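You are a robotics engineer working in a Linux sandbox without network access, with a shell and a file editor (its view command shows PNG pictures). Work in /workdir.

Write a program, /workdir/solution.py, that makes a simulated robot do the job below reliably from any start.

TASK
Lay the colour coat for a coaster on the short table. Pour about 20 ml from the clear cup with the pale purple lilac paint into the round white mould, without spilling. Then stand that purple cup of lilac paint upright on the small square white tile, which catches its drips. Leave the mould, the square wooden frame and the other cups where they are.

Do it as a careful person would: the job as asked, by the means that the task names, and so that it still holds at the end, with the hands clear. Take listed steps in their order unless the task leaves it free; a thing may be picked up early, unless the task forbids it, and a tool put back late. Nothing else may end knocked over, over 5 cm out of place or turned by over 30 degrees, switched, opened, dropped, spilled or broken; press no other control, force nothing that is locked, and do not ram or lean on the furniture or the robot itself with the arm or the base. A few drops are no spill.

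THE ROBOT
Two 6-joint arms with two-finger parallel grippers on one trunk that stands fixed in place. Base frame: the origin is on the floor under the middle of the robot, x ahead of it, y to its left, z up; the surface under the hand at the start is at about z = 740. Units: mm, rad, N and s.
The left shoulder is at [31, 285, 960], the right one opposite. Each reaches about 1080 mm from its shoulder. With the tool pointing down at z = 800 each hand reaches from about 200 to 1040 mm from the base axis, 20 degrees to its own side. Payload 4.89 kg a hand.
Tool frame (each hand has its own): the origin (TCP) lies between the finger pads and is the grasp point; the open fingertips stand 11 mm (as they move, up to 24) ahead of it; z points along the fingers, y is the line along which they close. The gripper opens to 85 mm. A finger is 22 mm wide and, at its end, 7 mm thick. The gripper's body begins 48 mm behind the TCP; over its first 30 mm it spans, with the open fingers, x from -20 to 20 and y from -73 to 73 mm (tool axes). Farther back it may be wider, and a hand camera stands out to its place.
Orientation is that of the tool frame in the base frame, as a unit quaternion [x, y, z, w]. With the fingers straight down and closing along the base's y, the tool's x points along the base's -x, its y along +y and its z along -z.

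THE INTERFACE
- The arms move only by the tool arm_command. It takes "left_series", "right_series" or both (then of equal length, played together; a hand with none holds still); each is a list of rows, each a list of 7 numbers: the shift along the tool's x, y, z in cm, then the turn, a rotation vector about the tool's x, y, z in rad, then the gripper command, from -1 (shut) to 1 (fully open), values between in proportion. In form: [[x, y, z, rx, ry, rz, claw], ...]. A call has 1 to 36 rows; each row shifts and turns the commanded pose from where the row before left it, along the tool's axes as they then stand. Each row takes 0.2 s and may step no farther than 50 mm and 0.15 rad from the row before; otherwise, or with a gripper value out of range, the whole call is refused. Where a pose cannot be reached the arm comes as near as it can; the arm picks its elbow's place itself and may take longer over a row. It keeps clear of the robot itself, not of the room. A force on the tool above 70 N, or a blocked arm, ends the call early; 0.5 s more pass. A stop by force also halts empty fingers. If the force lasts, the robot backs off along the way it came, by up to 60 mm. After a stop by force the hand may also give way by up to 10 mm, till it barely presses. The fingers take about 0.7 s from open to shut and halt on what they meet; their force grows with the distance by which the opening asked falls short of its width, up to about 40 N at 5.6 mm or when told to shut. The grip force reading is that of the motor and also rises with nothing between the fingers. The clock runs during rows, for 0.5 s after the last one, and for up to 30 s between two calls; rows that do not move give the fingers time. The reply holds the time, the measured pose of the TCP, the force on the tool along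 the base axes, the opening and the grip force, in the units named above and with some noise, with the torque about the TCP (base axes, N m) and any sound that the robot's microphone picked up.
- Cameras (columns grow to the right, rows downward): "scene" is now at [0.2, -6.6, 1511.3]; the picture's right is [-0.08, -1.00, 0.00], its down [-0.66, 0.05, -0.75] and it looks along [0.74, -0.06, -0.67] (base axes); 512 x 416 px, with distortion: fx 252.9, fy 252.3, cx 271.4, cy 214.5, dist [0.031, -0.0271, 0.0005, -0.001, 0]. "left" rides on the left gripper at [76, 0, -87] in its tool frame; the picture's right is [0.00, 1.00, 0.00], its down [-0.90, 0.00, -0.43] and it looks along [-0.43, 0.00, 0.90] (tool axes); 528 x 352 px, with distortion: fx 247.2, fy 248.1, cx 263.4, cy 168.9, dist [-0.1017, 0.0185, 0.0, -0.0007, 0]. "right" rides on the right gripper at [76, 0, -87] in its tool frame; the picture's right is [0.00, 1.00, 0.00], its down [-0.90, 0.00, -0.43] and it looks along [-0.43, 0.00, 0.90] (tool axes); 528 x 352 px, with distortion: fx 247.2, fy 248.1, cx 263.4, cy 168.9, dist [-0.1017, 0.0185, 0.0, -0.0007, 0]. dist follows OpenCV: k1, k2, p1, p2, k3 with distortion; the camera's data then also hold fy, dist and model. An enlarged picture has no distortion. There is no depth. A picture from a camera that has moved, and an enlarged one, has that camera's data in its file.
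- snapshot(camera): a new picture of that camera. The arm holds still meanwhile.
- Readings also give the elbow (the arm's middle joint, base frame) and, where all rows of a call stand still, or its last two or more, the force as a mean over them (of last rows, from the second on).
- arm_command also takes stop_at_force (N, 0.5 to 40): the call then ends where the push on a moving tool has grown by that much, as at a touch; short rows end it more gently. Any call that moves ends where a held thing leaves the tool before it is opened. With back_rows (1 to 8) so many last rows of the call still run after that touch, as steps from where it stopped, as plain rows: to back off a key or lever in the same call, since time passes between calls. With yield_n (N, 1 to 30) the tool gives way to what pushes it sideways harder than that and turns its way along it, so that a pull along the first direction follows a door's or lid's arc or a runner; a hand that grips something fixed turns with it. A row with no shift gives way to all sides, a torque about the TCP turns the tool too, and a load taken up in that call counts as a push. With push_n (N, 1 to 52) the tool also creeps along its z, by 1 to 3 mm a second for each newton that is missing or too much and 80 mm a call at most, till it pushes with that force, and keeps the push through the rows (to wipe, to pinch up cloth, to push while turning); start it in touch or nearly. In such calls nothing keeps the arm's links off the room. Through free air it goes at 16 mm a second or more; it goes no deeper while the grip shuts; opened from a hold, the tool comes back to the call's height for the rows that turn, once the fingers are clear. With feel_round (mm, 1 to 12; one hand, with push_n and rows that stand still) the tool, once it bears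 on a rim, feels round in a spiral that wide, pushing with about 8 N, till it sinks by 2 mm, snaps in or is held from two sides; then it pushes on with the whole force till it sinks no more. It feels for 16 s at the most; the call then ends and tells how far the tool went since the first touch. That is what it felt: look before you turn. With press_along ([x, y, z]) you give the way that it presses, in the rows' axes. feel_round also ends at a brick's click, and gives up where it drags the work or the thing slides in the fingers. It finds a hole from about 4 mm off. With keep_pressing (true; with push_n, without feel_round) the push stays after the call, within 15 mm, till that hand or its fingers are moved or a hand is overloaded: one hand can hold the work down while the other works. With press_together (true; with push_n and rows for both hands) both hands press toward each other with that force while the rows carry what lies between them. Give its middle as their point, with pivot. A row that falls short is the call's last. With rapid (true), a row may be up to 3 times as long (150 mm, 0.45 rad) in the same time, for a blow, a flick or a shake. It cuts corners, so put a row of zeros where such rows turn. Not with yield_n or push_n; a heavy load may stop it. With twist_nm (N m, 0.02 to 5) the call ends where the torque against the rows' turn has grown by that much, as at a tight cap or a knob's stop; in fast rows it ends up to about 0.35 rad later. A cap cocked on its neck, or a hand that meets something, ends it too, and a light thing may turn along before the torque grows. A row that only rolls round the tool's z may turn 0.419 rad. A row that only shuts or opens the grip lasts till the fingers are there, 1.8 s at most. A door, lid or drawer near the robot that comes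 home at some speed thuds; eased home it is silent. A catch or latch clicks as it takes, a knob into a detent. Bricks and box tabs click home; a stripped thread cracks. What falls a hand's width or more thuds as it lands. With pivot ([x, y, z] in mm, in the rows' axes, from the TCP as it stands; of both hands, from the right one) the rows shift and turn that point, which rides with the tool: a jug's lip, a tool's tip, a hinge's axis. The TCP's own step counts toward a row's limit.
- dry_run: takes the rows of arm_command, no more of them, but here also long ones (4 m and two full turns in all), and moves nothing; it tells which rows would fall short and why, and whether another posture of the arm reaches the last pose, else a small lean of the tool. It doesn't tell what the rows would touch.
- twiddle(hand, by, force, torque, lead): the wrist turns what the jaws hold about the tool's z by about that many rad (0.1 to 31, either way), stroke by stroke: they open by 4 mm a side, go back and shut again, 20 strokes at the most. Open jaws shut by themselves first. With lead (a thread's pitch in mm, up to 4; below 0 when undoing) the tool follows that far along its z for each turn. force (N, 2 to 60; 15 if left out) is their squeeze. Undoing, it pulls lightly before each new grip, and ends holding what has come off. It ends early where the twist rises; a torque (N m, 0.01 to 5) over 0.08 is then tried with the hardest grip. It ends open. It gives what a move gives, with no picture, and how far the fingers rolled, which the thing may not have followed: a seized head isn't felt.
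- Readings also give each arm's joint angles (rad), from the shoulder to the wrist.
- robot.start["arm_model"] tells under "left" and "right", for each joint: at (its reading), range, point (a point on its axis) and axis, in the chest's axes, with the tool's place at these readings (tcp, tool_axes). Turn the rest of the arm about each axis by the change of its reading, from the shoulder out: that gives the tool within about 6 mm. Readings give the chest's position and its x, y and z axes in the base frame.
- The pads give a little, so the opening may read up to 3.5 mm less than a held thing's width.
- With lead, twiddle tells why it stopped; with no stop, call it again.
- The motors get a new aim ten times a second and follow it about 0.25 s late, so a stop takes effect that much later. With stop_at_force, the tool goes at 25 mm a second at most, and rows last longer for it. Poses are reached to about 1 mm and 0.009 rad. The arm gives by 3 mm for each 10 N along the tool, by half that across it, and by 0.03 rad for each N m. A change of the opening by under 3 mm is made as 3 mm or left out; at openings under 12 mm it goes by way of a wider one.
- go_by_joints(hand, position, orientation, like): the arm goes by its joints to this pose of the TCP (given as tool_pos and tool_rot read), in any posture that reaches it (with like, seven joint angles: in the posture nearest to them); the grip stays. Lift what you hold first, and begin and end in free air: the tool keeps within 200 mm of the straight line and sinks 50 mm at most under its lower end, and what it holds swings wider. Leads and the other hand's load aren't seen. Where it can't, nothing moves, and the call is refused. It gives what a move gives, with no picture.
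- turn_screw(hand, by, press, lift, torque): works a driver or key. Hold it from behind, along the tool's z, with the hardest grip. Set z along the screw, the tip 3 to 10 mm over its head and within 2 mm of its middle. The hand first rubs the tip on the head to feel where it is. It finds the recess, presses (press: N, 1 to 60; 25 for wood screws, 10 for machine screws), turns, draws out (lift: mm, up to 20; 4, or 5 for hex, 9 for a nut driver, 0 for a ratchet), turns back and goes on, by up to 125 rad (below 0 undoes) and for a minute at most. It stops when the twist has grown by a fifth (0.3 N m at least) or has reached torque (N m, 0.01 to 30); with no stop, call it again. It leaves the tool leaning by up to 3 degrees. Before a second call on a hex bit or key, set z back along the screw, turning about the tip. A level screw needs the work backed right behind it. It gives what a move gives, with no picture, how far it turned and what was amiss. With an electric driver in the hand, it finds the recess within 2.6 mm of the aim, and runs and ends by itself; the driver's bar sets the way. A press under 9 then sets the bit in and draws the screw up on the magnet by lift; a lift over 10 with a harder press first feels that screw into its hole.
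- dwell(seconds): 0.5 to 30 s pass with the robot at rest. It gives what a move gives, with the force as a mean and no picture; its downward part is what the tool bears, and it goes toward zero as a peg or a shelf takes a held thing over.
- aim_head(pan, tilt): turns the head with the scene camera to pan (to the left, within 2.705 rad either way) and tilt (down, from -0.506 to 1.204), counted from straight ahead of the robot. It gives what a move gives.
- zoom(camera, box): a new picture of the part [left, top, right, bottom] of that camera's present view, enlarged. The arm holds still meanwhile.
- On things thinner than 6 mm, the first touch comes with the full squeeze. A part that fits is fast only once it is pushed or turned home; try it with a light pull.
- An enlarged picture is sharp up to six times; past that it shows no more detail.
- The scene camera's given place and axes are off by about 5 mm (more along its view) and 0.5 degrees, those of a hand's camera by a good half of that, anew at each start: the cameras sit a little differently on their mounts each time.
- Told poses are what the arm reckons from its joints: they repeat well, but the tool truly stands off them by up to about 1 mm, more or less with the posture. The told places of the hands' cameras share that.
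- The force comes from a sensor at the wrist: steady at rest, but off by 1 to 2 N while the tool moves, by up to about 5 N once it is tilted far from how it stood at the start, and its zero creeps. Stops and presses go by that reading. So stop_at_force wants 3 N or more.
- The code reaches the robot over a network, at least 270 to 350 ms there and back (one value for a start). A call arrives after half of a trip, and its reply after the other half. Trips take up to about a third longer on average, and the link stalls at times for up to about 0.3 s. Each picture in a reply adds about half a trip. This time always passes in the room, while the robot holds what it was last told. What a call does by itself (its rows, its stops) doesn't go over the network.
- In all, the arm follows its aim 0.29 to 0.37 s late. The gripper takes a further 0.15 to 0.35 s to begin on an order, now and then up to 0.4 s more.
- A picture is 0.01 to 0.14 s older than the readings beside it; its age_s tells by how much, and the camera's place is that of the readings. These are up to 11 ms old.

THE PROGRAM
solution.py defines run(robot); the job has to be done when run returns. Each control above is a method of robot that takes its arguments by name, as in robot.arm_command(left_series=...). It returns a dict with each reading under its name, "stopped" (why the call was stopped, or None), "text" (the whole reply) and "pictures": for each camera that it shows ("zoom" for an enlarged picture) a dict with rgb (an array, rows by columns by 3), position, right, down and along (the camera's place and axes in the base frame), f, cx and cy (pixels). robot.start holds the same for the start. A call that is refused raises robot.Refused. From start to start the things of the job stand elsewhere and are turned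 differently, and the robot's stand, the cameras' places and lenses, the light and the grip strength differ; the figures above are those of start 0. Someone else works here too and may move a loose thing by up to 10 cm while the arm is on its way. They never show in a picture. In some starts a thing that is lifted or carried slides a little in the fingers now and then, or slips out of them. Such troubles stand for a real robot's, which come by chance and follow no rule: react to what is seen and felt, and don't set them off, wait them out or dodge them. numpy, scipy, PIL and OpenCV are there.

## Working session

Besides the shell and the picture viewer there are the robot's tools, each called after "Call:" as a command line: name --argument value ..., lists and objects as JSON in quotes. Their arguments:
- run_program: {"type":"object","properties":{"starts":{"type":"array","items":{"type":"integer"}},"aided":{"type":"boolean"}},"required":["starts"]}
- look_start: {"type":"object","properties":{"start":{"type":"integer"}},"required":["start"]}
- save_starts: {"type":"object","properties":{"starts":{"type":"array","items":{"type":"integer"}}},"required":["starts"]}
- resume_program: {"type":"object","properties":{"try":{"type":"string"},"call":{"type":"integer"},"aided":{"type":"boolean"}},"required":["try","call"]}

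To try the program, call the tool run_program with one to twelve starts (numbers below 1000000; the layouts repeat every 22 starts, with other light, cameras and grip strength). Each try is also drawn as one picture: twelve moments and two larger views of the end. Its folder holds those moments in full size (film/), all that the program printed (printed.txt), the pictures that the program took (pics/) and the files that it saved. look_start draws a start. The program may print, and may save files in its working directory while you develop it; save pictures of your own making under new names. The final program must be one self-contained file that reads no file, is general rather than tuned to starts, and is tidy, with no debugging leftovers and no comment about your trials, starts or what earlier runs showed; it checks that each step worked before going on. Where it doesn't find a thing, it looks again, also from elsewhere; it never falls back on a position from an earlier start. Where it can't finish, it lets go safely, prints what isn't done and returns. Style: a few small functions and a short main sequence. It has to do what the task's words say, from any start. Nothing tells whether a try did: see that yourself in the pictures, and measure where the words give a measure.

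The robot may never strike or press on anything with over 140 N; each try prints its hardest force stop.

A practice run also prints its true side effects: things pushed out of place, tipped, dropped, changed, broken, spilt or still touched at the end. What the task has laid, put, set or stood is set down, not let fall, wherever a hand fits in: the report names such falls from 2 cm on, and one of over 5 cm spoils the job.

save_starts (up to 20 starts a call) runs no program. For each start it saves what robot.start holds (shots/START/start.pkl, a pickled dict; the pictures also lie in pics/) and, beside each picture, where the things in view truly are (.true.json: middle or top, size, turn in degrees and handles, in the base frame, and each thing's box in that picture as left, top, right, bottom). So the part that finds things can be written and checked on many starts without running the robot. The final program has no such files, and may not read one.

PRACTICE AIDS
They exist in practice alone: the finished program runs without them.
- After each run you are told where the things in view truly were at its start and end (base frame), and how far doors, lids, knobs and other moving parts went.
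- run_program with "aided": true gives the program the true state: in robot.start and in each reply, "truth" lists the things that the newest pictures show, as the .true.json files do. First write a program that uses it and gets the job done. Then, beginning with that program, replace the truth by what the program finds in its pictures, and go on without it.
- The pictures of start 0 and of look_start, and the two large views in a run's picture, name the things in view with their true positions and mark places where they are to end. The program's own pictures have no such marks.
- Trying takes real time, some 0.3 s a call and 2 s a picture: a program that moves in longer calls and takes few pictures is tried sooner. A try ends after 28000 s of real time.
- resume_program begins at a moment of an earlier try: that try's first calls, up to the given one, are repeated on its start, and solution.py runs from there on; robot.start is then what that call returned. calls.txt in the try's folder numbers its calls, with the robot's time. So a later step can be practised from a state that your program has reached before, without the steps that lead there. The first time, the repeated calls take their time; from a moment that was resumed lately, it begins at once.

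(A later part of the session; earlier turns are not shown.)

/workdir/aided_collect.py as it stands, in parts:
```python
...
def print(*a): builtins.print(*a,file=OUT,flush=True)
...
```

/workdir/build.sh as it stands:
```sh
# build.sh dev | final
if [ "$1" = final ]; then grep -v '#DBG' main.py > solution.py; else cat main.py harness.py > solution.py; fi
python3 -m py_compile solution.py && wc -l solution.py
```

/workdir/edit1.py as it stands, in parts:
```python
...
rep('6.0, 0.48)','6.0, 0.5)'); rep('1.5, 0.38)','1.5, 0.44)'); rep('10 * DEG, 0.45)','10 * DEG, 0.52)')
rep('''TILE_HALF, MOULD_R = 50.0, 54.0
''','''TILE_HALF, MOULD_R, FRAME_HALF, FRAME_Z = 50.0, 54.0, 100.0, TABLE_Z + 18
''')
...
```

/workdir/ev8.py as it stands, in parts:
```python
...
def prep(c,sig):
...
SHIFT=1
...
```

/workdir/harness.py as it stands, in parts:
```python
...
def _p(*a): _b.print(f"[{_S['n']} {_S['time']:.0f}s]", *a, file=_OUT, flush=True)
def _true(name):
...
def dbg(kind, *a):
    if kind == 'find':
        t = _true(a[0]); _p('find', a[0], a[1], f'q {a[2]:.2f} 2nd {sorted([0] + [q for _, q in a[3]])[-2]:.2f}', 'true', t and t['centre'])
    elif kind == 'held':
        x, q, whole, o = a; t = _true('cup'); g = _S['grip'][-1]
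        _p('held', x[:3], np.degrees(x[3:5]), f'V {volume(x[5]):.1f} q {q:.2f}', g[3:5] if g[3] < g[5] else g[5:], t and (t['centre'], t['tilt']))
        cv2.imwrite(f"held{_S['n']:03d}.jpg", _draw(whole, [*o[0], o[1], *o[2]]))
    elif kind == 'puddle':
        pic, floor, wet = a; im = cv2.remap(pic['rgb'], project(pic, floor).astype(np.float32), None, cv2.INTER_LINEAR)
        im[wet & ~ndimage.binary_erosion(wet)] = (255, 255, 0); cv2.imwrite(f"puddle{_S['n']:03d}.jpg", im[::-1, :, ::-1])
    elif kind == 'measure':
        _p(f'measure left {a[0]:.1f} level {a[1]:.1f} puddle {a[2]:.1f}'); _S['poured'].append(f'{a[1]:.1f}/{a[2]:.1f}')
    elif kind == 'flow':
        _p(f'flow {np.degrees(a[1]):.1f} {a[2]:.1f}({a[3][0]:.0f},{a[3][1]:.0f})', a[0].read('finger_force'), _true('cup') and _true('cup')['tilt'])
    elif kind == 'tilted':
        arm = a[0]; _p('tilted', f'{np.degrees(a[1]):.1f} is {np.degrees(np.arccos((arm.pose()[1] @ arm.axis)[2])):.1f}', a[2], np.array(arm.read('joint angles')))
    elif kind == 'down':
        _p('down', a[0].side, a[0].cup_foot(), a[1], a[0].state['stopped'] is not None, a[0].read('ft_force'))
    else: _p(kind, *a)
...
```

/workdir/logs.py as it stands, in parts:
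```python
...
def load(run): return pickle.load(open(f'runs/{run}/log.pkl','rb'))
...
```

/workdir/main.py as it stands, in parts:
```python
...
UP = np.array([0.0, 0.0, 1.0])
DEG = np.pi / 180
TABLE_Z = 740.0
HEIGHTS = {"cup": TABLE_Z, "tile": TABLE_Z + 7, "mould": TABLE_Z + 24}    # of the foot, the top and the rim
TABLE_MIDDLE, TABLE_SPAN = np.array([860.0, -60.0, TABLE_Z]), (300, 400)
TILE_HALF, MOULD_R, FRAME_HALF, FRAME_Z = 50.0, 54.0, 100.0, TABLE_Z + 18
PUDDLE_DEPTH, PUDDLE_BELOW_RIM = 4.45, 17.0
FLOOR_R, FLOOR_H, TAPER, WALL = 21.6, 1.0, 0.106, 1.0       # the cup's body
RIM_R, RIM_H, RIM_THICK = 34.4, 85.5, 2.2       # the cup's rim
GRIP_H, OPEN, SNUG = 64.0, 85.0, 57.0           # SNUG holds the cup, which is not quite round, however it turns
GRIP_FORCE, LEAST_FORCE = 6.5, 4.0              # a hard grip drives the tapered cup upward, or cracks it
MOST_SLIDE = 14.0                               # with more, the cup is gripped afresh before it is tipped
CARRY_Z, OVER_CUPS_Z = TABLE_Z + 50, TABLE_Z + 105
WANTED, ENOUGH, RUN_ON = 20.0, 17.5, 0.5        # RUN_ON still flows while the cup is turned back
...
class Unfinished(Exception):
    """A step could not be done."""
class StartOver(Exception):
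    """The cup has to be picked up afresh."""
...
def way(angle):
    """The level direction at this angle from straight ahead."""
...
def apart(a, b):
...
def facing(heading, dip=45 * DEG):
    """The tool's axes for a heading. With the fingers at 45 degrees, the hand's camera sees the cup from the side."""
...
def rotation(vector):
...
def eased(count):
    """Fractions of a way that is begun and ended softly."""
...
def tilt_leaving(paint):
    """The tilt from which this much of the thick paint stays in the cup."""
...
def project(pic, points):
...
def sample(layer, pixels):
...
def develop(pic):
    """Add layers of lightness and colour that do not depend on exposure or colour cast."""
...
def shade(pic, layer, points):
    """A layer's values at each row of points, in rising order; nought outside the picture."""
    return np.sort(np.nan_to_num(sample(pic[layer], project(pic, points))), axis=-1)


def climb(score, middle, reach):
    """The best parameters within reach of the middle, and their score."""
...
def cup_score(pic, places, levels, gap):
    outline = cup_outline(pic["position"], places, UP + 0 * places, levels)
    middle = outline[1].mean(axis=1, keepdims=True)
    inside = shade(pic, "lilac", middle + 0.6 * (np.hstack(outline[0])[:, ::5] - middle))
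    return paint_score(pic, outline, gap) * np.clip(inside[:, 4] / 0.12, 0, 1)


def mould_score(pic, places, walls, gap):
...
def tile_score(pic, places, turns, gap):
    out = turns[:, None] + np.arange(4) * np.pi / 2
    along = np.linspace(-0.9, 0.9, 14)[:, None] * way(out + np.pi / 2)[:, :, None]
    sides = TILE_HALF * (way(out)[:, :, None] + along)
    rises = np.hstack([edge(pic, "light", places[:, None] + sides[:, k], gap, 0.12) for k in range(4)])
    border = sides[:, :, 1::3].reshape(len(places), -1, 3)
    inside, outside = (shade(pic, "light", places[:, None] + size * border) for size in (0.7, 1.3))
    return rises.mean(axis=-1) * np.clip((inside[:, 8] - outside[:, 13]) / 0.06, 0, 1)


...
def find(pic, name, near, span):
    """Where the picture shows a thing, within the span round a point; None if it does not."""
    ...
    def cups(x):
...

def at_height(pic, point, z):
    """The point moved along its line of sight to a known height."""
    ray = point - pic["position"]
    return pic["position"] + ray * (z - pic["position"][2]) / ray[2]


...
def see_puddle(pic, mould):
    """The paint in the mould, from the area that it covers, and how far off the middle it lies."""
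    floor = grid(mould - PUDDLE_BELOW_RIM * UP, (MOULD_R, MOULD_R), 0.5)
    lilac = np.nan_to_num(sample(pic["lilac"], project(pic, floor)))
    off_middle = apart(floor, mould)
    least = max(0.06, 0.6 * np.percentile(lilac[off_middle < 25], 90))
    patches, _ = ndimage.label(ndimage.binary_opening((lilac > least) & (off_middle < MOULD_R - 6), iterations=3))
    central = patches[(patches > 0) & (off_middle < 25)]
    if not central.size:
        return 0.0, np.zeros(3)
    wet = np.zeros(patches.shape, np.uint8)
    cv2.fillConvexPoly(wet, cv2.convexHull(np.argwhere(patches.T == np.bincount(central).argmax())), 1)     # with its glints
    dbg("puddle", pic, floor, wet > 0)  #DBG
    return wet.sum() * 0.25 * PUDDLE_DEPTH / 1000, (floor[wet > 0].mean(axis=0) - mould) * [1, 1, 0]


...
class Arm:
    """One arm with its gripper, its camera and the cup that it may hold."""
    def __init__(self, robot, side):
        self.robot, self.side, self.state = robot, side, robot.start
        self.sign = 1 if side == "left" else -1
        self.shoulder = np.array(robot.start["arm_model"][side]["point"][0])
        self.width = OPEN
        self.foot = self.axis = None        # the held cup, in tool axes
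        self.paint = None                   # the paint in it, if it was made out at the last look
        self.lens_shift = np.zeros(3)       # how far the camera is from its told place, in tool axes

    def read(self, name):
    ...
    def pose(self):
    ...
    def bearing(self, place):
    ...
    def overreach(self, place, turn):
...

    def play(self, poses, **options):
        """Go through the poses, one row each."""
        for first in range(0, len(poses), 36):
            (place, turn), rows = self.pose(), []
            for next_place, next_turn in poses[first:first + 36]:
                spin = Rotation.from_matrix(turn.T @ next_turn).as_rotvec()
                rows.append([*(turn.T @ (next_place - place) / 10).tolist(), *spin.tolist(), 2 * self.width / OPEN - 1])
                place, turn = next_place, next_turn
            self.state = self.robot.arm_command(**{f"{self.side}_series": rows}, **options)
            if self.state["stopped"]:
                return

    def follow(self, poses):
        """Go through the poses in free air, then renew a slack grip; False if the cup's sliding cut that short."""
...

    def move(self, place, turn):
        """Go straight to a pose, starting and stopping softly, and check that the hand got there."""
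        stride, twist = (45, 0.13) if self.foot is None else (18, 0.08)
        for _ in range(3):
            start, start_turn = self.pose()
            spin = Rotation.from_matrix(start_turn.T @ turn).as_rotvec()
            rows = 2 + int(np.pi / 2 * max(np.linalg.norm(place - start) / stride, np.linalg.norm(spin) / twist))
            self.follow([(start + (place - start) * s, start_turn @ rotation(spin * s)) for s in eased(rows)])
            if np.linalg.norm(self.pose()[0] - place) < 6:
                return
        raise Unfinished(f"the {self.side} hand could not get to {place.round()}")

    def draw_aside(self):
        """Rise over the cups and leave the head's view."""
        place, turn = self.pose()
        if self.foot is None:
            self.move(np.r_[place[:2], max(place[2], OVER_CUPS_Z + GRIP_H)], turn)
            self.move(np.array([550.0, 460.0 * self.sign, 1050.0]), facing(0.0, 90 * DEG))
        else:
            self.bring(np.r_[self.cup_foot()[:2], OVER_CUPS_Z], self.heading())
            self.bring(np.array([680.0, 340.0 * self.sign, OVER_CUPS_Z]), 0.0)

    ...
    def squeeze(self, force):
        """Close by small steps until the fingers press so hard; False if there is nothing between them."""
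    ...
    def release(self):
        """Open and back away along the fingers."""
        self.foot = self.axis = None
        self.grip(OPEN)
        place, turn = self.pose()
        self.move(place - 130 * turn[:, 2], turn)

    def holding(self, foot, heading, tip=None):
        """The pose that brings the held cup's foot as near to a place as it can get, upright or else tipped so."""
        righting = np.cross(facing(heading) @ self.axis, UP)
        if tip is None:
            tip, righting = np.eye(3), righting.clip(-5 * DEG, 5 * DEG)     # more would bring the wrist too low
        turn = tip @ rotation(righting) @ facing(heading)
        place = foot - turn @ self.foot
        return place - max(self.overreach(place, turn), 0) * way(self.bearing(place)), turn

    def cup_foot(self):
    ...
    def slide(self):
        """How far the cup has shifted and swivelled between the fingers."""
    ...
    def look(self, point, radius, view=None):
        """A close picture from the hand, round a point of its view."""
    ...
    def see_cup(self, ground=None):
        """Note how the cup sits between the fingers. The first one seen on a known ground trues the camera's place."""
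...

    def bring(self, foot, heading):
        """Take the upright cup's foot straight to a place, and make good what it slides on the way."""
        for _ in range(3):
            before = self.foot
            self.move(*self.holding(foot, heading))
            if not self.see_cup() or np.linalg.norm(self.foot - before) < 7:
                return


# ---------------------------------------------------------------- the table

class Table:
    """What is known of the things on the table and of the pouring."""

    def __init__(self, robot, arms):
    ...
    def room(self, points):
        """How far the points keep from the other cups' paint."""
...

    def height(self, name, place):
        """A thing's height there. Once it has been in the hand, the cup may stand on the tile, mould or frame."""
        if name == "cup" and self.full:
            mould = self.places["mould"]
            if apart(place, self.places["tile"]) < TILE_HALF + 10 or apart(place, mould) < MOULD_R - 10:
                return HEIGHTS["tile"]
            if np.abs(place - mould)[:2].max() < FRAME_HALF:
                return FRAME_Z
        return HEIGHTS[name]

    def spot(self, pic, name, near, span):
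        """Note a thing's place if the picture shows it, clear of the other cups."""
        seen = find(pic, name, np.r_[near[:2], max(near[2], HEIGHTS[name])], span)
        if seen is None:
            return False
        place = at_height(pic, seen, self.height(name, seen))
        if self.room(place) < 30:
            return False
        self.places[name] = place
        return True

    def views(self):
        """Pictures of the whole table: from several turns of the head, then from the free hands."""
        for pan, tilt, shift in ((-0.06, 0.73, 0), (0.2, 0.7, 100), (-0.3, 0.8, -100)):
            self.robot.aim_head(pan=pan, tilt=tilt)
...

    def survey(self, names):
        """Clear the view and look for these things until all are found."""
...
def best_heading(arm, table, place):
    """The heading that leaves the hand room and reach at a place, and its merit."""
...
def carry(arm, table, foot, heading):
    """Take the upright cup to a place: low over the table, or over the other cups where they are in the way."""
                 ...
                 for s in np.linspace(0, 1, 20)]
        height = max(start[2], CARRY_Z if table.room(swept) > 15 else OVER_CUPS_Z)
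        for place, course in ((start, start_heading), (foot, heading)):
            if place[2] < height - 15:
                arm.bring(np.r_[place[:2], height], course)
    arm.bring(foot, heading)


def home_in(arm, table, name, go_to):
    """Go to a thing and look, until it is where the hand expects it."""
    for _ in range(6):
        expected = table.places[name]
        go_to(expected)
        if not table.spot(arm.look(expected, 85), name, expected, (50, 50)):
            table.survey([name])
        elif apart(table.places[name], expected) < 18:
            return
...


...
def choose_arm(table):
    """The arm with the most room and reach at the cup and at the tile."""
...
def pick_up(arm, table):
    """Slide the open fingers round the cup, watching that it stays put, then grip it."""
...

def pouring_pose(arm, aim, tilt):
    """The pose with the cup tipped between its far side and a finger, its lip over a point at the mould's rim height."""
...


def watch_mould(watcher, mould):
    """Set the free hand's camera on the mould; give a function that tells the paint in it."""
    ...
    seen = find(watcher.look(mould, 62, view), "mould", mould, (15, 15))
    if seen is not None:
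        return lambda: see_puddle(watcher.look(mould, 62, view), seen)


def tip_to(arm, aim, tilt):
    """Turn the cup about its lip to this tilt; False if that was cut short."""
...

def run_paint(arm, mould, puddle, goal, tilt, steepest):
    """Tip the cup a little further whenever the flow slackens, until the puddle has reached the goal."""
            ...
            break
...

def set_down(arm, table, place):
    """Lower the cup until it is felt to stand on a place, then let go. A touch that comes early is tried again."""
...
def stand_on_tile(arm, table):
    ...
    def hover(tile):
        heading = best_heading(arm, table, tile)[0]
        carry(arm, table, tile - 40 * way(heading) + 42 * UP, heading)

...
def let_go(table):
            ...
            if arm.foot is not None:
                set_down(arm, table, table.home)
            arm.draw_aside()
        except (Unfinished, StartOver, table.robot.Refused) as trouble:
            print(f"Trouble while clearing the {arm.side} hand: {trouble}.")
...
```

```bash
cd /workdir; cp main.py v8.py; python3 - <<'E'
s=open('main.py').read()
def rep(a,b):
    global s
    assert s.count(a)==1,(s.count(a),a)
    s=s.replace(a,b)
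rep("TILE_HALF, MOULD_R, FRAME_HALF, FRAME_Z = 50.0, 54.0, 100.0, TABLE_Z + 18\n","TILE_HALF, MOULD_R = 50.0, 54.0\n")
rep('''def at_height(pic, point, z):''','''def bluish_lines(pic, blur):
    """A layer that marks thin lines which are bluer than what lies beside them, as the clear cup's rim is."""
    r, g, b = np.moveaxis(np.log(cv2.GaussianBlur(pic["rgb"].astype(np.float32), (0, 0), 1.8) + 25), -1, 0)
    disc = cv2.getStructuringElement(cv2.MORPH_ELLIPSE, (11, 11))
    lines = cv2.morphologyEx(0.75 * g + 0.25 * b - r, cv2.MORPH_TOPHAT, disc)
    lines = np.tanh((lines - np.median(lines)).clip(0) / 0.02)
    return cv2.GaussianBlur(lines, (0, 0), blur) - 0.7 * cv2.GaussianBlur(lines, (0, 0), 3 * blur)


def find_fallen_cup(pics, near):
    """The foot and axis of a cup that may stand, lean or lie near a place, from its rim; None if it is not there."""
    def score(x, layers):
        tip = rotation(np.c_[x[:, 3:], np.zeros(len(x))])
        rim = x[:, None, :3] + (RIM_R - 1) * way(np.arange(0, 360, 9) * DEG) @ tip.transpose(0, 2, 1)
        return np.mean([shade(pic, layer, rim) for pic, layer in zip(pics, layers)], axis=(0, 2))

    x, y, z, tilt, course = np.random.default_rng(0).uniform(
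        [-55, -55, -2, 0, 0], [55, 55, 26, 85 * DEG, 360 * DEG], (100000, 5)).T
    tips = tilt[:, None] * way(course)
    axes = rotation(tips)[:, :, 2]
    feet = np.c_[near[0] + x, near[1] + y, TABLE_Z + z + FLOOR_R * np.sin(tilt)]
    paint = (feet + 12 * axes - 5 * UP).reshape(-1, 100, 3)
    wet = np.all([sample(pic["lilac"], project(pic, paint)).ravel() > 0.06 for pic in pics], axis=0)
    guesses = np.c_[feet + (RIM_H - 1) * axes, tips[:, :2]][wet][:30000]
    if not len(guesses):
        return None
    rough, fine = ([bluish_lines(pic, blur) for pic in pics] for blur in (4.0, 1.5))
    fit, quality = max((climb(lambda x: score(x, fine), guess, np.array([8, 8, 8, 0.3, 0.3]))
                        for guess in guesses[np.argsort(-score(guesses, rough))[:10]]), key=lambda pair: pair[1])
    axis = rotation(np.r_[fit[3:], 0])[:, 2]
    dbg("fallen", fit[:3] - (RIM_H - 1) * axis, axis, quality)  #DBG
    return (fit[:3] - (RIM_H - 1) * axis, axis) if quality > 0.22 else None


def at_height(pic, point, z):''')
rep('''    return np.sort(np.nan_to_num(sample(pic[layer], project(pic, points))), axis=-1)''','''    return np.sort(np.nan_to_num(sample(layer, project(pic, points))), axis=-1)''')
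rep('shade(pic, "lilac", middle','shade(pic, pic["lilac"], middle')
rep('shade(pic, "light", places','shade(pic, pic["light"], places')
rep('''        self.lens_shift = np.zeros(3)  ''','''        self.left_at = None                 # where the cup last left the hand, unless it was put back
        self.lens_shift = np.zeros(3)  ''')
rep('''    def play(self''','''    def within_reach(self, place, turn):
        return place - max(self.overreach(place, turn), 0) * way(self.bearing(place)), turn

    def play(self''')
rep('''        place = foot - turn @ self.foot
        return place - max(self.overreach(place, turn), 0) * way(self.bearing(place)), turn
''','''        return self.within_reach(foot - turn @ self.foot, turn)
''')
a=s.index("    def move(self"); b=s.index("    def draw_aside")
s=s[:a]+'''    def head_for(self, place, turn):
        """Go straight toward a pose, starting and stopping softly; True if the hand got there."""
        stride, twist = (45, 0.13) if self.foot is None else (18, 0.08)
        start, start_turn = self.pose()
        spin = Rotation.from_matrix(start_turn.T @ turn).as_rotvec()
        rows = 2 + int(np.pi / 2 * max(np.linalg.norm(place - start) / stride, np.linalg.norm(spin) / twist))
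        whole_way = self.follow([(start + (place - start) * s, start_turn @ rotation(spin * s)) for s in eased(rows)])
        return whole_way and np.linalg.norm(self.pose()[0] - place) < 6

    def move(self, place, turn):
        if not any(self.head_for(place, turn) for _ in range(4)):
            raise Unfinished(f"the {self.side} hand could not get to {place.round()}")

'''+s[b:]
rep('''        """Open and back away along the fingers."""
''','''        """Open and back away along the fingers."""
        if self.foot is not None:
            self.left_at = self.cup_foot()
''')
a=s.index("    def bring(self"); b=s.index("# ---------------------------------------------------------------- the table")
s=s[:a]+'''    def bring(self, foot, heading):
        """Take the upright cup's foot straight to a place. If the cup slides on the way, lift it clear first."""
        for _ in range(3):
            before = self.foot
            arrived = self.head_for(*self.holding(foot, heading))
            self.see_cup()
            if arrived and np.linalg.norm(self.foot - before) < 7:
                return
            now = self.cup_foot()
            self.move(*self.holding(np.r_[now[:2], max(now[2], foot[2])], self.heading()))
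        self.move(*self.holding(foot, heading))


'''+s[b:]
a=s.index("    def height(self"); b=s.index("    def views(self")
s=s[:a]+'''    def spot(self, pic, name, near, span):
        """Note a thing's place if the picture shows it, clear of the other cups."""
        height = max(near[2], HEIGHTS[name])
        seen = find(pic, name, np.r_[near[:2], height], span)
        if seen is None or self.room(at_height(pic, seen, height)) < 30:
            return False
        self.places[name] = at_height(pic, seen, height)
        return True

'''+s[b:]
rep('''def pouring_pose(''','''def gather_up(arm, table):
    """Take the cup from where it left the hand, however it lies, and turn it upright; False if that fails."""
    near, pics = np.r_[arm.left_at[:2], CARRY_Z], []
    for swing, dip in ((-25, 55), (25, 55), (0, 80)):
        turn = facing(arm.bearing(near) + swing * DEG, dip * DEG)
        arm.move(*arm.within_reach(near - 170 * turn[:, 2], turn))
        pics.append(arm.look(near, 100))
    found = find_fallen_cup(pics, near)
    if found is None:
        return False
    foot, axis = found
    grip, lean, heading = foot + GRIP_H * axis, np.arccos(axis[2]), best_heading(arm, table, foot)[0]
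    turns = [facing(heading)]
    if lean > 30 * DEG:     # take it from above, across its length
        turns = [facing(np.arctan2(axis[1], axis[0]), min(45 * DEG + lean, 105 * DEG)), facing(heading, 90 * DEG), *turns]
    for back in (130, 20, 0):
        arm.move(*arm.within_reach(grip - back * turns[0][:, 2], turns[0]))
    if not arm.squeeze(GRIP_FORCE):
        arm.release()
        raise StartOver("the fingers missed it")
    arm.foot, arm.axis = turns[0].T @ (foot - arm.pose()[0]), turns[0].T @ axis
    for turn in turns:
        arm.move(*arm.within_reach(np.r_[(grip + 20 * axis)[:2], CARRY_Z + GRIP_H + 5], turn))
    if not arm.see_cup():
        raise StartOver("it is not seen in the hand")
    return True


def pouring_pose(''')
a=s.index("def run_paint("); b=s.index("def set_down(")
s=s[:a]+'''def run_paint(arm, table, puddle, seen, steepest):
    """Tip the cup a little further whenever the flow slackens, until the puddle has grown by what is missing."""
    aim = mould = table.places["mould"]
    tilt, unseen = tilt_leaving(table.full - seen) - 4 * DEG, table.poured - seen
    arm.move(*pouring_pose(arm, aim, 0.0))
    while tilt < steepest and table.poured < WANTED - RUN_ON and tip_to(arm, aim, tilt):
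        before, (seen, offset) = seen, puddle()
        dbg("flow", arm, tilt, seen, offset)  #DBG
        table.poured = seen + unseen
        slack, step = (1.4, 0.8) if table.poured < WANTED - RUN_ON - 4 else (0.5, 0.5)
        if seen - before < slack:
            tilt += step * DEG
        if 0.5 < seen < 8:
            aim = mould + np.clip(aim - mould - 0.3 * offset, -14, 14)      # keep the puddle off the mould's wall
    if not any(tip_to(arm, aim, 0.0) for _ in range(3)):
        raise Unfinished("could not turn the cup upright")


def pour(arm, table):
    """Pour under the free hand's camera, then check the amount by the puddle and by the level in the cup."""
    watcher = next(other for other in table.arms if other is not arm)
    for go in range(6):
        home_in(arm, table, "mould", lambda mould: carry(arm, table, mould + [-20, 25 * arm.sign, 48], 0.0))
        puddle = watch_mould(watcher, table.places["mould"])
        if puddle is None:
            continue
        seen, _ = puddle()
        dbg("measure", arm.paint or 0, table.full - (arm.paint or 0), seen)  #DBG
        if arm.paint and (go or table.poured):
            table.poured = np.clip(seen, table.full - arm.paint - 5, table.full - arm.paint + 5)
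        else:
            table.poured = seen
        if table.poured >= ENOUGH:
            return watcher.draw_aside()
        if not arm.paint or arm.slide() > MOST_SLIDE:
            raise StartOver("it has slid too far to be poured from")
        run_paint(arm, table, puddle, seen, tilt_leaving(table.full - WANTED) + (4 + 2 * go) * DEG)
    raise Unfinished("could not pour enough")


'''+s[b:]
rep('''                set_down(arm, table, table.home)
''','''                set_down(arm, table, table.home)
                arm.left_at = None
''')
rep('''    for _ in range(6):
        try:
            table.survey(["cup", "mould", "tile"])
            arm = choose_arm(table)
            pick_up(arm, table)
''','''    arm = table.arms[0]
    for _ in range(8):
        try:
            if arm.left_at is None or not gather_up(arm, table):
                table.survey(["cup", "mould", "tile"])
                arm = choose_arm(table)
                pick_up(arm, table)
''')
open('main.py','w').write(s)
h=open('harness.py').read()
h=h.replace("    elif kind == 'puddle':","    elif kind == 'fallen':\n        t = _true('cup'); _p('fallen', a[0] + 42.5 * a[1], f'tilt {np.degrees(np.arccos(a[1][2])):.0f} dir {np.degrees(np.arctan2(a[1][1], a[1][0])):.0f} q {a[2]:.2f}', t and (t['centre'], t['tilt']))\n    elif kind == 'puddle':")
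open('harness.py','w').write(h)
E
cat > ev10.py <<'E'
exec(open('ev8.py').read().split("def one")[0]); SHIFT=1
Q=[]; exec(open('main.py').read()); dbg=lambda k,f,a,q:Q.append((f,a,q))
for c in cases:
    t0=time.time(); find_fallen_cup(prep(c,2),c['near']); f,a,q=Q[-1]; t=c['truth']
    print(f"{np.linalg.norm(f+42.5*a-t['centre']):.0f}/{np.degrees(np.arccos(a[2]))-t['tilt']:.0f}/{q:.2f}",end=' ')
print(time.time()-t0)
E
python3 ev10.py
cat > t_slip.py <<'E'

# the fingers open for a moment while the cup passes over the mould's wall, the frame or the tile's edge
import os as _os
_rng=np.random.default_rng(int.from_bytes(_os.urandom(4),'little')); _T={}
_ti=Table.__init__
def _tinit(self,*a): _ti(self,*a); _T['t']=self
Table.__init__=_tinit
_plan={k:_rng.uniform(*_rng.choice([(36,50),(36,50),(36,50),(52,95)])) for k in (False,True)}
_plan['tile']=_rng.uniform(40,50)
_play=Arm.play
def _pl(self,poses,**o):
    t=_T['t']
    if self.foot is not None and not o and len(poses)>6:
        key=bool(t.poured>=ENOUGH)
        feet=np.array([p+r@self.foot for p,r in poses]); up=min((r@self.axis)[2] for p,r in poses)
        for k,name in ((key,'mould'),('tile','tile')):
            d=apart(feet,t.places[name])
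            if k in _plan and up>0.95 and d.min()<_plan[k]<d.max() and np.ptp(d)>40:
                i=int(np.argmin(abs(d-_plan.pop(k)))); _play(self,poses[:i+1])
                w=self.width; self.width=74; _play(self,[self.pose()]*2); self.width=w; _play(self,[self.pose()]*2)
                self.state=dict(self.state,stopped='the held thing left the tool'); _p('OPENED',k,round(d[i])); return
    _play(self,poses,**o)
Arm.play=_pl
E
sh build.sh dev; cat t_slip.py >> solution.py
```

```text
4/1/0.41 3/1/0.39 3/2/0.39 5/0/0.40 2/2/0.29 2/-2/0.30 1/2/0.37 5/2/0.37 3/1/0.39 3/-1/0.37 3/1/0.47 3/1/0.43 4/3/0.37 5/-2/0.30 4/-2/0.35 4/1/0.31 3/3/0.25 2/3/0.30 2/2/0.30 2/1/0.32 2/2/0.37 1/1/0.30 2/-0/0.38 2/1/0.40 2/1/0.41 2/-1/0.38 1.4884388446807861
805 solution.py
```

Call:
run_program --starts '[1,9,18,22]' --aided true

```text
start 1: the program ran to its end; ended at 420 s after 216 calls; force stops 0; side effects: none; picture: runs/033_start1/film.png
truly, at the start (base frame, mm): paint cup middle [780.0, -85.0, 783.0], turned 2.0 degrees; coaster mold middle [770.0, 65.0, 752.0], turned -90.0 degrees; ceramic tile middle [1016.0, 60.0, 743.0], turned -115.0 degrees; painting on push pins middle [818.0, 334.0, 764.0], turned -90.0 degrees
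truly, at the end (base frame, mm): paint cup middle [1017.0, 58.0, 790.0], turned -180.0 degrees; coaster mold middle [775.0, 75.0, 752.0], turned -89.0 degrees; ceramic tile middle [1016.0, 59.0, 743.0], turned -114.0 degrees; painting on push pins middle [799.0, -536.0, 764.0], turned -90.0 degrees; painting on push pins middle [818.0, 334.0, 764.0], turned -90.0 degrees; paint cup middle [838.0, -331.0, 783.0], turned 9.0 degrees; paint cup middle [842.0, -263.0, 783.0], turned -25.0 degrees
Picking the cup up again: it slipped out of the fingers.
Picking the cup up again: it slipped out of the fingers.
Picking the cup up again: it slipped out of the fingers.
Picking the cup up again: it slipped out of the fingers.
Poured about 21.0 ml; the cup stands on the tile.
0.5/0.0 20.2/21.0

start 9: the program ran to its end; ended at 494 s after 257 calls; force stops 0; side effects: something was spilt; picture: runs/033_start9/film.png
truly, at the start (base frame, mm): paint cup middle [766.0, -151.0, 783.0], turned -106.0 degrees; coaster mold middle [770.0, 15.0, 752.0], turned -90.0 degrees; ceramic tile middle [1040.0, -49.0, 743.0], turned -92.0 degrees; paint cup middle [838.0, -381.0, 783.0], turned 9.0 degrees; painting on push pins middle [818.0, 284.0, 764.0], turned -90.0 degrees; paint cup middle [842.0, -313.0, 783.0], turned -25.0 degrees; painting on push pins middle [799.0, -586.0, 764.0], turned -90.0 degrees; paint cup middle [913.0, -402.0, 783.0], turned 83.0 degrees; paint cup middle [863.0, -239.0, 783.0], turned -141.0 degrees; paint cup middle [956.0, -296.0, 783.0], turned -105.0 degrees; paint cup middle [933.0, -226.0, 783.0], turned -38.0 degrees; paint cup middle [1000.0, -398.0, 783.0], turned 135.0 degrees; unpinned stretcher frame middle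 [770.0, 15.0, 749.0], turned -90.0 degrees
truly, at the end (base frame, mm): paint cup middle [1036.0, -50.0, 790.0], turned 74.0 degrees; coaster mold middle [769.0, 15.0, 752.0], turned -90.0 degrees; ceramic tile middle [1040.0, -49.0, 743.0], turned -92.0 degrees; painting on push pins middle [799.0, -586.0, 764.0], turned -90.0 degrees; paint cup middle [838.0, -381.0, 783.0], turned 9.0 degrees; painting on push pins middle [818.0, 284.0, 764.0], turned -90.0 degrees; paint cup middle [842.0, -313.0, 783.0], turned -25.0 degrees
Picking the cup up again: it slipped out of the fingers.
Picking the cup up again: it has slid too far to be poured from.
Picking the cup up again: it slipped out of the fingers.
Picking the cup up again: it slipped out of the fingers.
Poured about 21.7 ml; the cup stands on the tile.
2.2/0.0 3.7/0.0 21.6/21.7

start 18: the program ran to its end; ended at 363 s after 195 calls; force stops 0; side effects: none; picture: runs/033_start18/film.png
truly, at the start (base frame, mm): paint cup middle [789.0, -247.0, 783.0], turned 45.0 degrees; coaster mold middle [820.0, 65.0, 752.0], turned -90.0 degrees; ceramic tile middle [1024.0, 76.0, 743.0], turned 84.0 degrees; paint cup middle [888.0, -331.0, 783.0], turned 9.0 degrees; paint cup middle [892.0, -263.0, 783.0], turned -25.0 degrees; painting on push pins middle [868.0, 333.0, 764.0], turned -90.0 degrees; paint cup middle [913.0, -189.0, 783.0], turned -141.0 degrees; painting on push pins middle [849.0, -536.0, 764.0], turned -90.0 degrees; paint cup middle [963.0, -352.0, 783.0], turned 83.0 degrees; paint cup middle [1006.0, -246.0, 783.0], turned -105.0 degrees; paint cup middle [983.0, -176.0, 783.0], turned -38.0 degrees; paint cup middle [1050.0, -348.0, 783.0], turned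 135.0 degrees; unpinned stretcher frame middle [820.0, 65.0, 749.0], turned -90.0 degrees
truly, at the end (base frame, mm): paint cup middle [1021.0, 75.0, 790.0], turned -174.0 degrees; coaster mold middle [823.0, 68.0, 752.0], turned -91.0 degrees; ceramic tile middle [1024.0, 76.0, 743.0], turned 84.0 degrees; painting on push pins middle [849.0, -536.0, 764.0], turned -90.0 degrees; painting on push pins middle [868.0, 333.0, 764.0], turned -90.0 degrees
Picking the cup up again: it slipped out of the fingers.
Picking the cup up again: it slipped out of the fingers.
Picking the cup up again: it slipped out of the fingers.
Poured about 21.2 ml; the cup stands on the tile.
1.0/0.0 19.0/21.2

start 22: the program ran to its end; ended at 458 s after 243 calls; force stops 0; side effects: cup lilac tipped; spilled 5 ml or g; cup lilac was dropped, not set down; something was spilt; picture: runs/033_start22/film.png
truly, at the start (base frame, mm): paint cup middle [730.0, -301.0, 783.0], turned -71.0 degrees; coaster mold middle [770.0, 15.0, 752.0], turned -90.0 degrees; ceramic tile middle [1028.0, -24.0, 743.0], turned -130.0 degrees; paint cup middle [838.0, -381.0, 783.0], turned 9.0 degrees; paint cup middle [842.0, -313.0, 783.0], turned -25.0 degrees; painting on push pins middle [800.0, -586.0, 764.0], turned -90.0 degrees; unpinned stretcher frame middle [770.0, 15.0, 749.0], turned -90.0 degrees; paint cup middle [864.0, -239.0, 783.0], turned -141.0 degrees; paint cup middle [913.0, -402.0, 783.0], turned 83.0 degrees; painting on push pins middle [818.0, 284.0, 764.0], turned -90.0 degrees
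truly, at the end (base frame, mm): paint cup middle [921.0, -73.0, 767.0], turned 127.0 degrees; coaster mold middle [782.0, 30.0, 752.0], turned -94.0 degrees; ceramic tile middle [1028.0, -24.0, 743.0], turned -131.0 degrees; painting on push pins middle [800.0, -586.0, 764.0], turned -90.0 degrees; paint cup middle [838.0, -381.0, 783.0], turned 9.0 degrees; painting on push pins middle [818.0, 284.0, 764.0], turned -90.0 degrees; paint cup middle [842.0, -313.0, 783.0], turned -25.0 degrees
Picking the cup up again: it slipped out of the fingers.
Picking the cup up again: it slipped out of the fingers.
Picking the cup up again: it slipped out of the fingers.
Not done: could not close in on the cup. The mould holds about 20 ml and the cup is not on the tile.
0.5/0.0 18.1/19.5
```

```bash
cd /workdir; for r in 1 9 18 22; do echo == $r; grep -E "OPENED|fallen|STOPPED" -A1 runs/033_start$r/out.txt | grep -vE "^--|flow|find" | cut -c1-130; done; tail -32 runs/033_start22/out.txt | cut -c1-120 | head -14
```

```text
== 1
[18 38s] STOPPED row 4 (left hand): the held thing left the tool; 
[20 40s] held [ 8.2 -1.8 -4.2] [0.6 0.4] V 39.2 q 0.51 (59.8, 14.5) ([780.0, -88.0, 783.0], 0)
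[25 54s] OPENED False 39
[43 86s] fallen [779.6  75.6 778.8] tilt 67 dir 64 q 0.37 ([780.0, 77.0, 780.0], 66)
[48 102s] STOPPED row 4 (left hand): the held thing left the tool; 
[50 106s] STOPPED row 8 (left hand): the held thing left the tool; 
[68 138s] fallen [777.3  87.3 785.5] tilt 1 dir 54 q 0.41 ([778.0, 89.0, 787.0], 0)
[76 155s] held [ 3.5 -1.5  0.9] [ 0.9 -0.2] V 35.6 q 0.56 (59.5, 10.8) ([778.0, 88.0, 838.0], 0)
[143 252s] OPENED True 39
[161 284s] fallen [761.4  68.9 779.2] tilt 67 dir -155 q 0.37 ([763.0, 71.0, 780.0], 67)
[172 324s] held [ 3.3 -2.1 -2.1] [8.7 0.3] V 14.6 q 0.48 (60.9, 16.2) ([724.0, 54.0, 835.0], 8)
[175 335s] OPENED tile 41
[193 368s] fallen [945.4  65.1 785.2] tilt 16 dir 152 q 0.38 ([947.0, 67.0, 787.0], 16)
[198 381s] STOPPED row 4 (left hand): the held thing left the tool; 
[201 386s] held [ 8.6 -2.2  1.9] [-0.5  4.4] V 21.0 q 0.52 (59.5, 6.8) ([940.0, 67.0, 840.0], 12)
[210 405s] STOPPED row 15 (left hand): the force on the tool changed
[210 405s] down left [1011.6   56.3  749.4] [1011.9   56.9  747.0] True [-1.6, 1.4, 1.0]
== 9
[25 49s] OPENED False 44
[43 80s] fallen [771.1  16.2 778.8] tilt 67 dir 61 q 0.35 ([769.0, 17.0, 779.0], 68)
[54 108s] held [ 8.3 -1.8  8.1] [4.5 2.7] V 34.3 q 0.38 (57.0, 13.0) ([793.0, 49.0, 847.0], 9)
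[79 175s] STOPPED row 16 (right hand): the force on the tool change
[79 175s] down right [ 767.9 -152.4  739.7] [ 767.5 -152.1  740.0] True [-1.5, 1.1, 3.5]
[180 325s] OPENED True 41
[198 356s] fallen [757.8  19.4 780.7] tilt 66 dir 134 q 0.39 ([756.0, 20.0, 781.0], 65)
[209 391s] held [ 2.8 -0.8  0.4] [6.1 1.3] V 16.2 q 0.48 (60.5, 11.2) ([729.0, 45.0, 839.0], 6)
[214 407s] OPENED tile 47
[232 439s] fallen [1002.7  -49.7  789.7] tilt 1 dir -14 q 0.30 ([1002.0, -49.0, 790.0], 0)
[240 456s] held [ 3.2 -0.2 -0.6] [ 1.3 -0.2] V 17.6 q 0.48 (61.2, 14.5) ([1003.0, -50.0, 836.0], 1)
[251 481s] STOPPED row 16 (right hand): the force on the tool change
[251 481s] down right [1039.3  -49.5  746.8] [1039.2  -50.3  747.0] True [-0.7, 0.3, 3.2]
== 18
[25 54s] OPENED False 46
[43 85s] fallen [754.1  -2.7 781.8] tilt 47 dir -129 q 0.32 ([758.0, 2.0, 786.0], 48)
[54 120s] held [-12.0  -4.0  -2.1] [ 1.3 -0.5] V 40.9 q 0.52 (60.9, 9.9) ([728.0, -25.0, 836.0], 0)
[125 221s] OPENED True 51
[143 252s] fallen [866.0  83.0 803.9] tilt 0 dir 113 q 0.33 ([869.0, 86.0, 807.0], 0)
[152 272s] held [-1.3 -3.1  2.6] [0.7 0.4] V 23.8 q 0.55 (59.2, 12.4) ([870.0, 84.0, 839.0], 0)
[155 280s] OPENED tile 42
[172 311s] fallen [946.0  75.5 781.9] tilt 12 dir 169 q 0.28 ([949.0, 79.0, 786.0], 10)
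[180 328s] held [ 5.7 -3.1  2.8] [-1.0 -1.0] V 23.2 q 0.53 (60.5, 7.8) ([945.0, 78.0, 840.0], 11)
[189 348s] STOPPED row 15 (left hand): the force on the tool changed
[189 348s] down left [1012.2   71.5  749.5] [1012.3   71.8  747.0] True [-2.4, -1.0, 0.6]
== 22
[18 33s] STOPPED row 4 (right hand): the held thing left the tool;
[20 34s] held [ 0.2 -0.6  2.1] [0.7 0.1] V 38.5 q 0.57 (60.0, 12.8) ([730.0, -301.0, 783.0], 0)
[25 49s] OPENED False 84
[43 79s] fallen [716.4 -12.5 779.2] tilt 62 dir 103 q 0.37 ([717.0, -11.0, 779.0], 62)
[53 110s] held [ 5.2 -0.3 -0.8] [4.2 2.6] V 37.2 q 0.52 (60.0, 9.2) ([708.0, 22.0, 837.0], 4)
[122 206s] OPENED True 38
[140 237s] fallen [764.5  33.8 781.4] tilt 67 dir 119 q 0.43 ([765.0, 35.0, 781.0], 66)
[145 252s] STOPPED row 4 (right hand): the held thing left the tool;
[151 270s] held [ 6.4  0.0 -1.1] [7.3 0.6] V 19.5 q 0.51 (59.2, 9.4) ([747.0, 68.0, 837.0], 7)
[154 281s] OPENED tile 47
[172 313s] fallen [928.8 -92.4 798.5] tilt 63 dir -46 q 0.12 ([921.0, -73.0, 767.0], 84)
[96 165s] flow 73.8 12.6(-0,1) 5.6 75
[98 166s] flow 73.8 13.8(-0,1) 6.1 75
[100 168s] flow 74.6 14.7(-1,1) 5.2 75
[102 170s] flow 75.4 16.3(-1,2) 5.7 76
[104 171s] flow 75.4 17.2(-1,2) 5.9 76
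[106 173s] flow 75.4 17.8(-1,2) 5.4 77
[108 174s] flow 75.4 19.6(-1,2) 5.5 76
[111 187s] held [8.1 0.2 4.3] [7.5 2.3] V 20.4 q 0.52 (58.5, 5.4) ([760.0, 5.0, 860.0], 2)
[113 187s] find mould [782.6  29.8 763.8   2.4] q 0.73 2nd 0.16 true [781.0, 30.0, 752.0]
[116 192s] find mould [779.8  37.7 768.2   4.0] q 0.81 2nd 0.00 true [781.0, 30.0, 752.0]
[117 192s] measure left 20.4 level 18.1 puddle 19.5
[122 206s] OPENED True 38
[140 237s] fallen [764.5  33.8 781.4] tilt 67 dir 119 q 0.43 ([765.0, 35.0, 781.0], 66)
[145 252s] STOPPED row 4 (right hand): the held thing left the tool;
```

```bash
cd /workdir; python3 -c "
import logs,re,glob
for r,rg in [('033_start1',[(17,19),(46,52),(197,200)]),('033_start22',[(17,19),(144,148)])]:
    d=logs.load(r)
    for a,b in rg: print(r,[(g[0],)+(g[3:5] if r[-2:]!='22' else g[5:]) for g in d['grip'] if a<=g[0]<=b])
"; grep -n "STOPPED" runs/033_start1/out.txt | head -2; python3 - <<'E'
import re
print(open('/workdir/runs/008_start9/out.txt').read().split('STOPPED')[1][:300])
E
```

```text
033_start1 [(17, 63.6, 0.4), (18, 62.6, 0.0), (19, 59.8, 14.5)]
033_start1 [(46, 85.3, 0.1), (47, 63.2, 0.3), (48, 62.9, 8.6), (49, 60.5, 16.8), (50, 57.1, 0.1), (51, 54.4, 0.0), (52, 51.3, 0.3)]
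033_start1 [(197, 63.2, 0.0), (198, 61.9, 0.2), (199, 59.5, 7.5), (200, 59.5, 6.8)]
033_start22 [(17, 63.2, 0.1), (18, 62.4, 0.1), (19, 60.0, 12.8)]
033_start22 [(144, 63.2, 0.2), (145, 62.1, 5.8), (146, 60.4, 12.9), (147, 60.4, 13.0), (148, 59.7, 10.6)]
7:[18 38s] STOPPED row 4 (left hand): the held thing left the tool; 
12:[48 102s] STOPPED row 4 (left hand): the held thing left the tool; 
 stopped in row 7 (right hand): the held thing left the tool; the commanded pose is now the measured one
[69 165s] find cup [1034.4 -139.6  750.0   25.5] q 0.41 2nd 0.39 true [1052.0, -147.0, 767.0]
[69 165s] find tile [1061.3  -39.5  741.0   -0.0] q 0.93 2nd 0.60 true [1040.0, -49.0, 743.0]
[69 165
```

```bash
cd /workdir; python3 - <<'E'
s=open('main.py').read()
def rep(a,b):
    global s
    assert s.count(a)==1,(s.count(a),a)
    s=s.replace(a,b)
rep('''        height = max(start[2], CARRY_Z if table.room(swept) > 15 else OVER_CUPS_Z)
        for place, course in ((start, start_heading), (foot, heading)):
            if place[2] < height - 15:
''','''        height = CARRY_Z if table.room(swept) > 15 and start[2] < OVER_CUPS_Z - 15 else OVER_CUPS_Z
        for place, course in ((start, start_heading), (foot, heading)):
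            if abs(place[2] - height) > 15:
''')
rep("TABLE_Z + 50, TABLE_Z + 105","TABLE_Z + 45, TABLE_Z + 105")
rep("tile - 40 * way(heading) + 42 * UP","tile - 40 * way(heading) + 38 * UP")
rep("CARRY_Z + GRIP_H + 5]","CARRY_Z + GRIP_H + 10]")
open('main.py','w').write(s)
E
cat > ev11.py <<'E'
import logs,glob,re
dbg=lambda *a:None; exec(open('main.py').read())
for r in sorted(glob.glob('runs/026*'))+sorted(glob.glob('runs/033*')):
    r=r[5:]; d=logs.load(r); txt=open(f'runs/{r}/out.txt').read()
    ns=[int(m) for m in re.findall(r'\[(\d+) \d+s\] flow',txt)]
    P={e['n']:e['pic'] for e in d['log']}; t=[x for e in d['log'] if e['n']<ns[0] for x in e['truth'] if 'mold' in x['name']][-1]
    n0=max(n for n in P if n<ns[0]); m=find(develop(P[n0]),'mould',np.r_[t['centre'][:2],764],(15,15))
    S=np.array([mould_score(develop(P[n]),m+np.array([[0,0,0],[8,0,0],[0,8,0],[-15,0,0],[0,-15,0],[30,30,0]]),np.full(6,3.5),1.5) for n in ns[:25:3]])
    print(r,f'{S[:,0].min():.2f}',S[:,1:].max(0).round(2))
E
python3 ev11.py
```

```text
026_start44 0.59 [ 0.07  0.09 -0.05  0.14  0.04]
026_start45 0.60 [0.15 0.12 0.07 0.03 0.04]
026_start46 0.58 [0.11 0.13 0.02 0.06 0.06]
026_start48 0.59 [0.1  0.15 0.04 0.05 0.05]
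026_start50 0.58 [ 0.12  0.13 -0.02  0.03  0.02]
026_start51 0.62 [ 0.16  0.14 -0.   -0.01  0.04]
026_start52 0.63 [0.11 0.12 0.01 0.   0.07]
026_start54 0.54 [ 0.14  0.19  0.04 -0.    0.06]
026_start55 0.60 [0.13 0.13 0.04 0.02 0.06]
026_start56 0.61 [ 0.09  0.04 -0.    0.2   0.03]
026_start57 0.58 [ 0.12  0.11 -0.01  0.02  0.06]
026_start65 0.61 [0.13 0.14 0.02 0.   0.06]
033_start1 0.55 [-0.01  0.1   0.17  0.04  0.08]
033_start18 0.55 [-0.01  0.19  0.18  0.05  0.03]
033_start22 0.64 [ 0.05 -0.04  0.09  0.12  0.06]
033_start9 0.61 [ 0.11 -0.02 -0.01  0.13  0.04]
```

```bash
cd /workdir; python3 - <<'E'
s=open('main.py').read()
def rep(a,b):
    global s
    assert s.count(a)==1,(s.count(a),a)
    s=s.replace(a,b)
rep('''    """The paint in the mould, from the area that it covers, and how far off the middle it lies."""
''','''    """The paint in the mould, by the area that it covers, and its offset from the middle; None if the mould is gone."""
    if mould is None or mould_score(pic, mould[None], np.array([3.5]), 1.5)[0] < 0.33:
        return None, None
''')
rep('''    if seen is not None:
        return lambda: see_puddle(watcher.look(mould, 62, view), seen)
''','''    return lambda: see_puddle(watcher.look(mould, 62, view), seen)
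''')
rep('''        if puddle is None:
            continue
        seen, _ = puddle()
''','''        seen, _ = puddle()
        if seen is None:
            continue
''')
rep('''        before, (seen, offset) = seen, puddle()
''','''        before, (seen, offset) = seen, puddle()
        if seen is None:
            break
''')
rep('''    cv2.fillConvexPoly(wet, cv2.convexHull(np.argwhere(patches.T == np.bincount(central).argmax())), 1)     # with its glints
''','''    outline = cv2.convexHull(np.argwhere(patches.T == np.bincount(central).argmax()))       # takes in the glints
    cv2.fillConvexPoly(wet, outline, 1)
''')
open('main.py','w').write(s)
E
awk 'length>120 {print FILENAME": "FNR": "$0}' main.py; sh build.sh dev; cat t_slip.py >> solution.py
```

```text
main.py: 28: HAND_OUTLINE = np.array([[33, 0, 0], [5, 45, 0], [5, -45, 0], [-45, 65, 0], [-45, -65, 0], [-125, 15, 0], [-125, -15, 0]])
main.py: 161:     rim = (ring(-near, RIM_H, RIM_R), ring(near, RIM_H - RIM_THICK, RIM_R), ring(far[:, ::-1], RIM_H - RIM_THICK, RIM_R))
main.py: 563:     return max(table.arms, key=lambda arm: sum(best_heading(arm, table, table.places[name])[1] for name in ("cup", "tile")))
main.py: 605:         turns = [facing(np.arctan2(axis[1], axis[0]), min(45 * DEG + lean, 105 * DEG)), facing(heading, 90 * DEG), *turns]
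main.py: 620:     """The pose with the cup tipped between its far side and a finger, its lip over a point at the mould's rim height."""
809 solution.py
```

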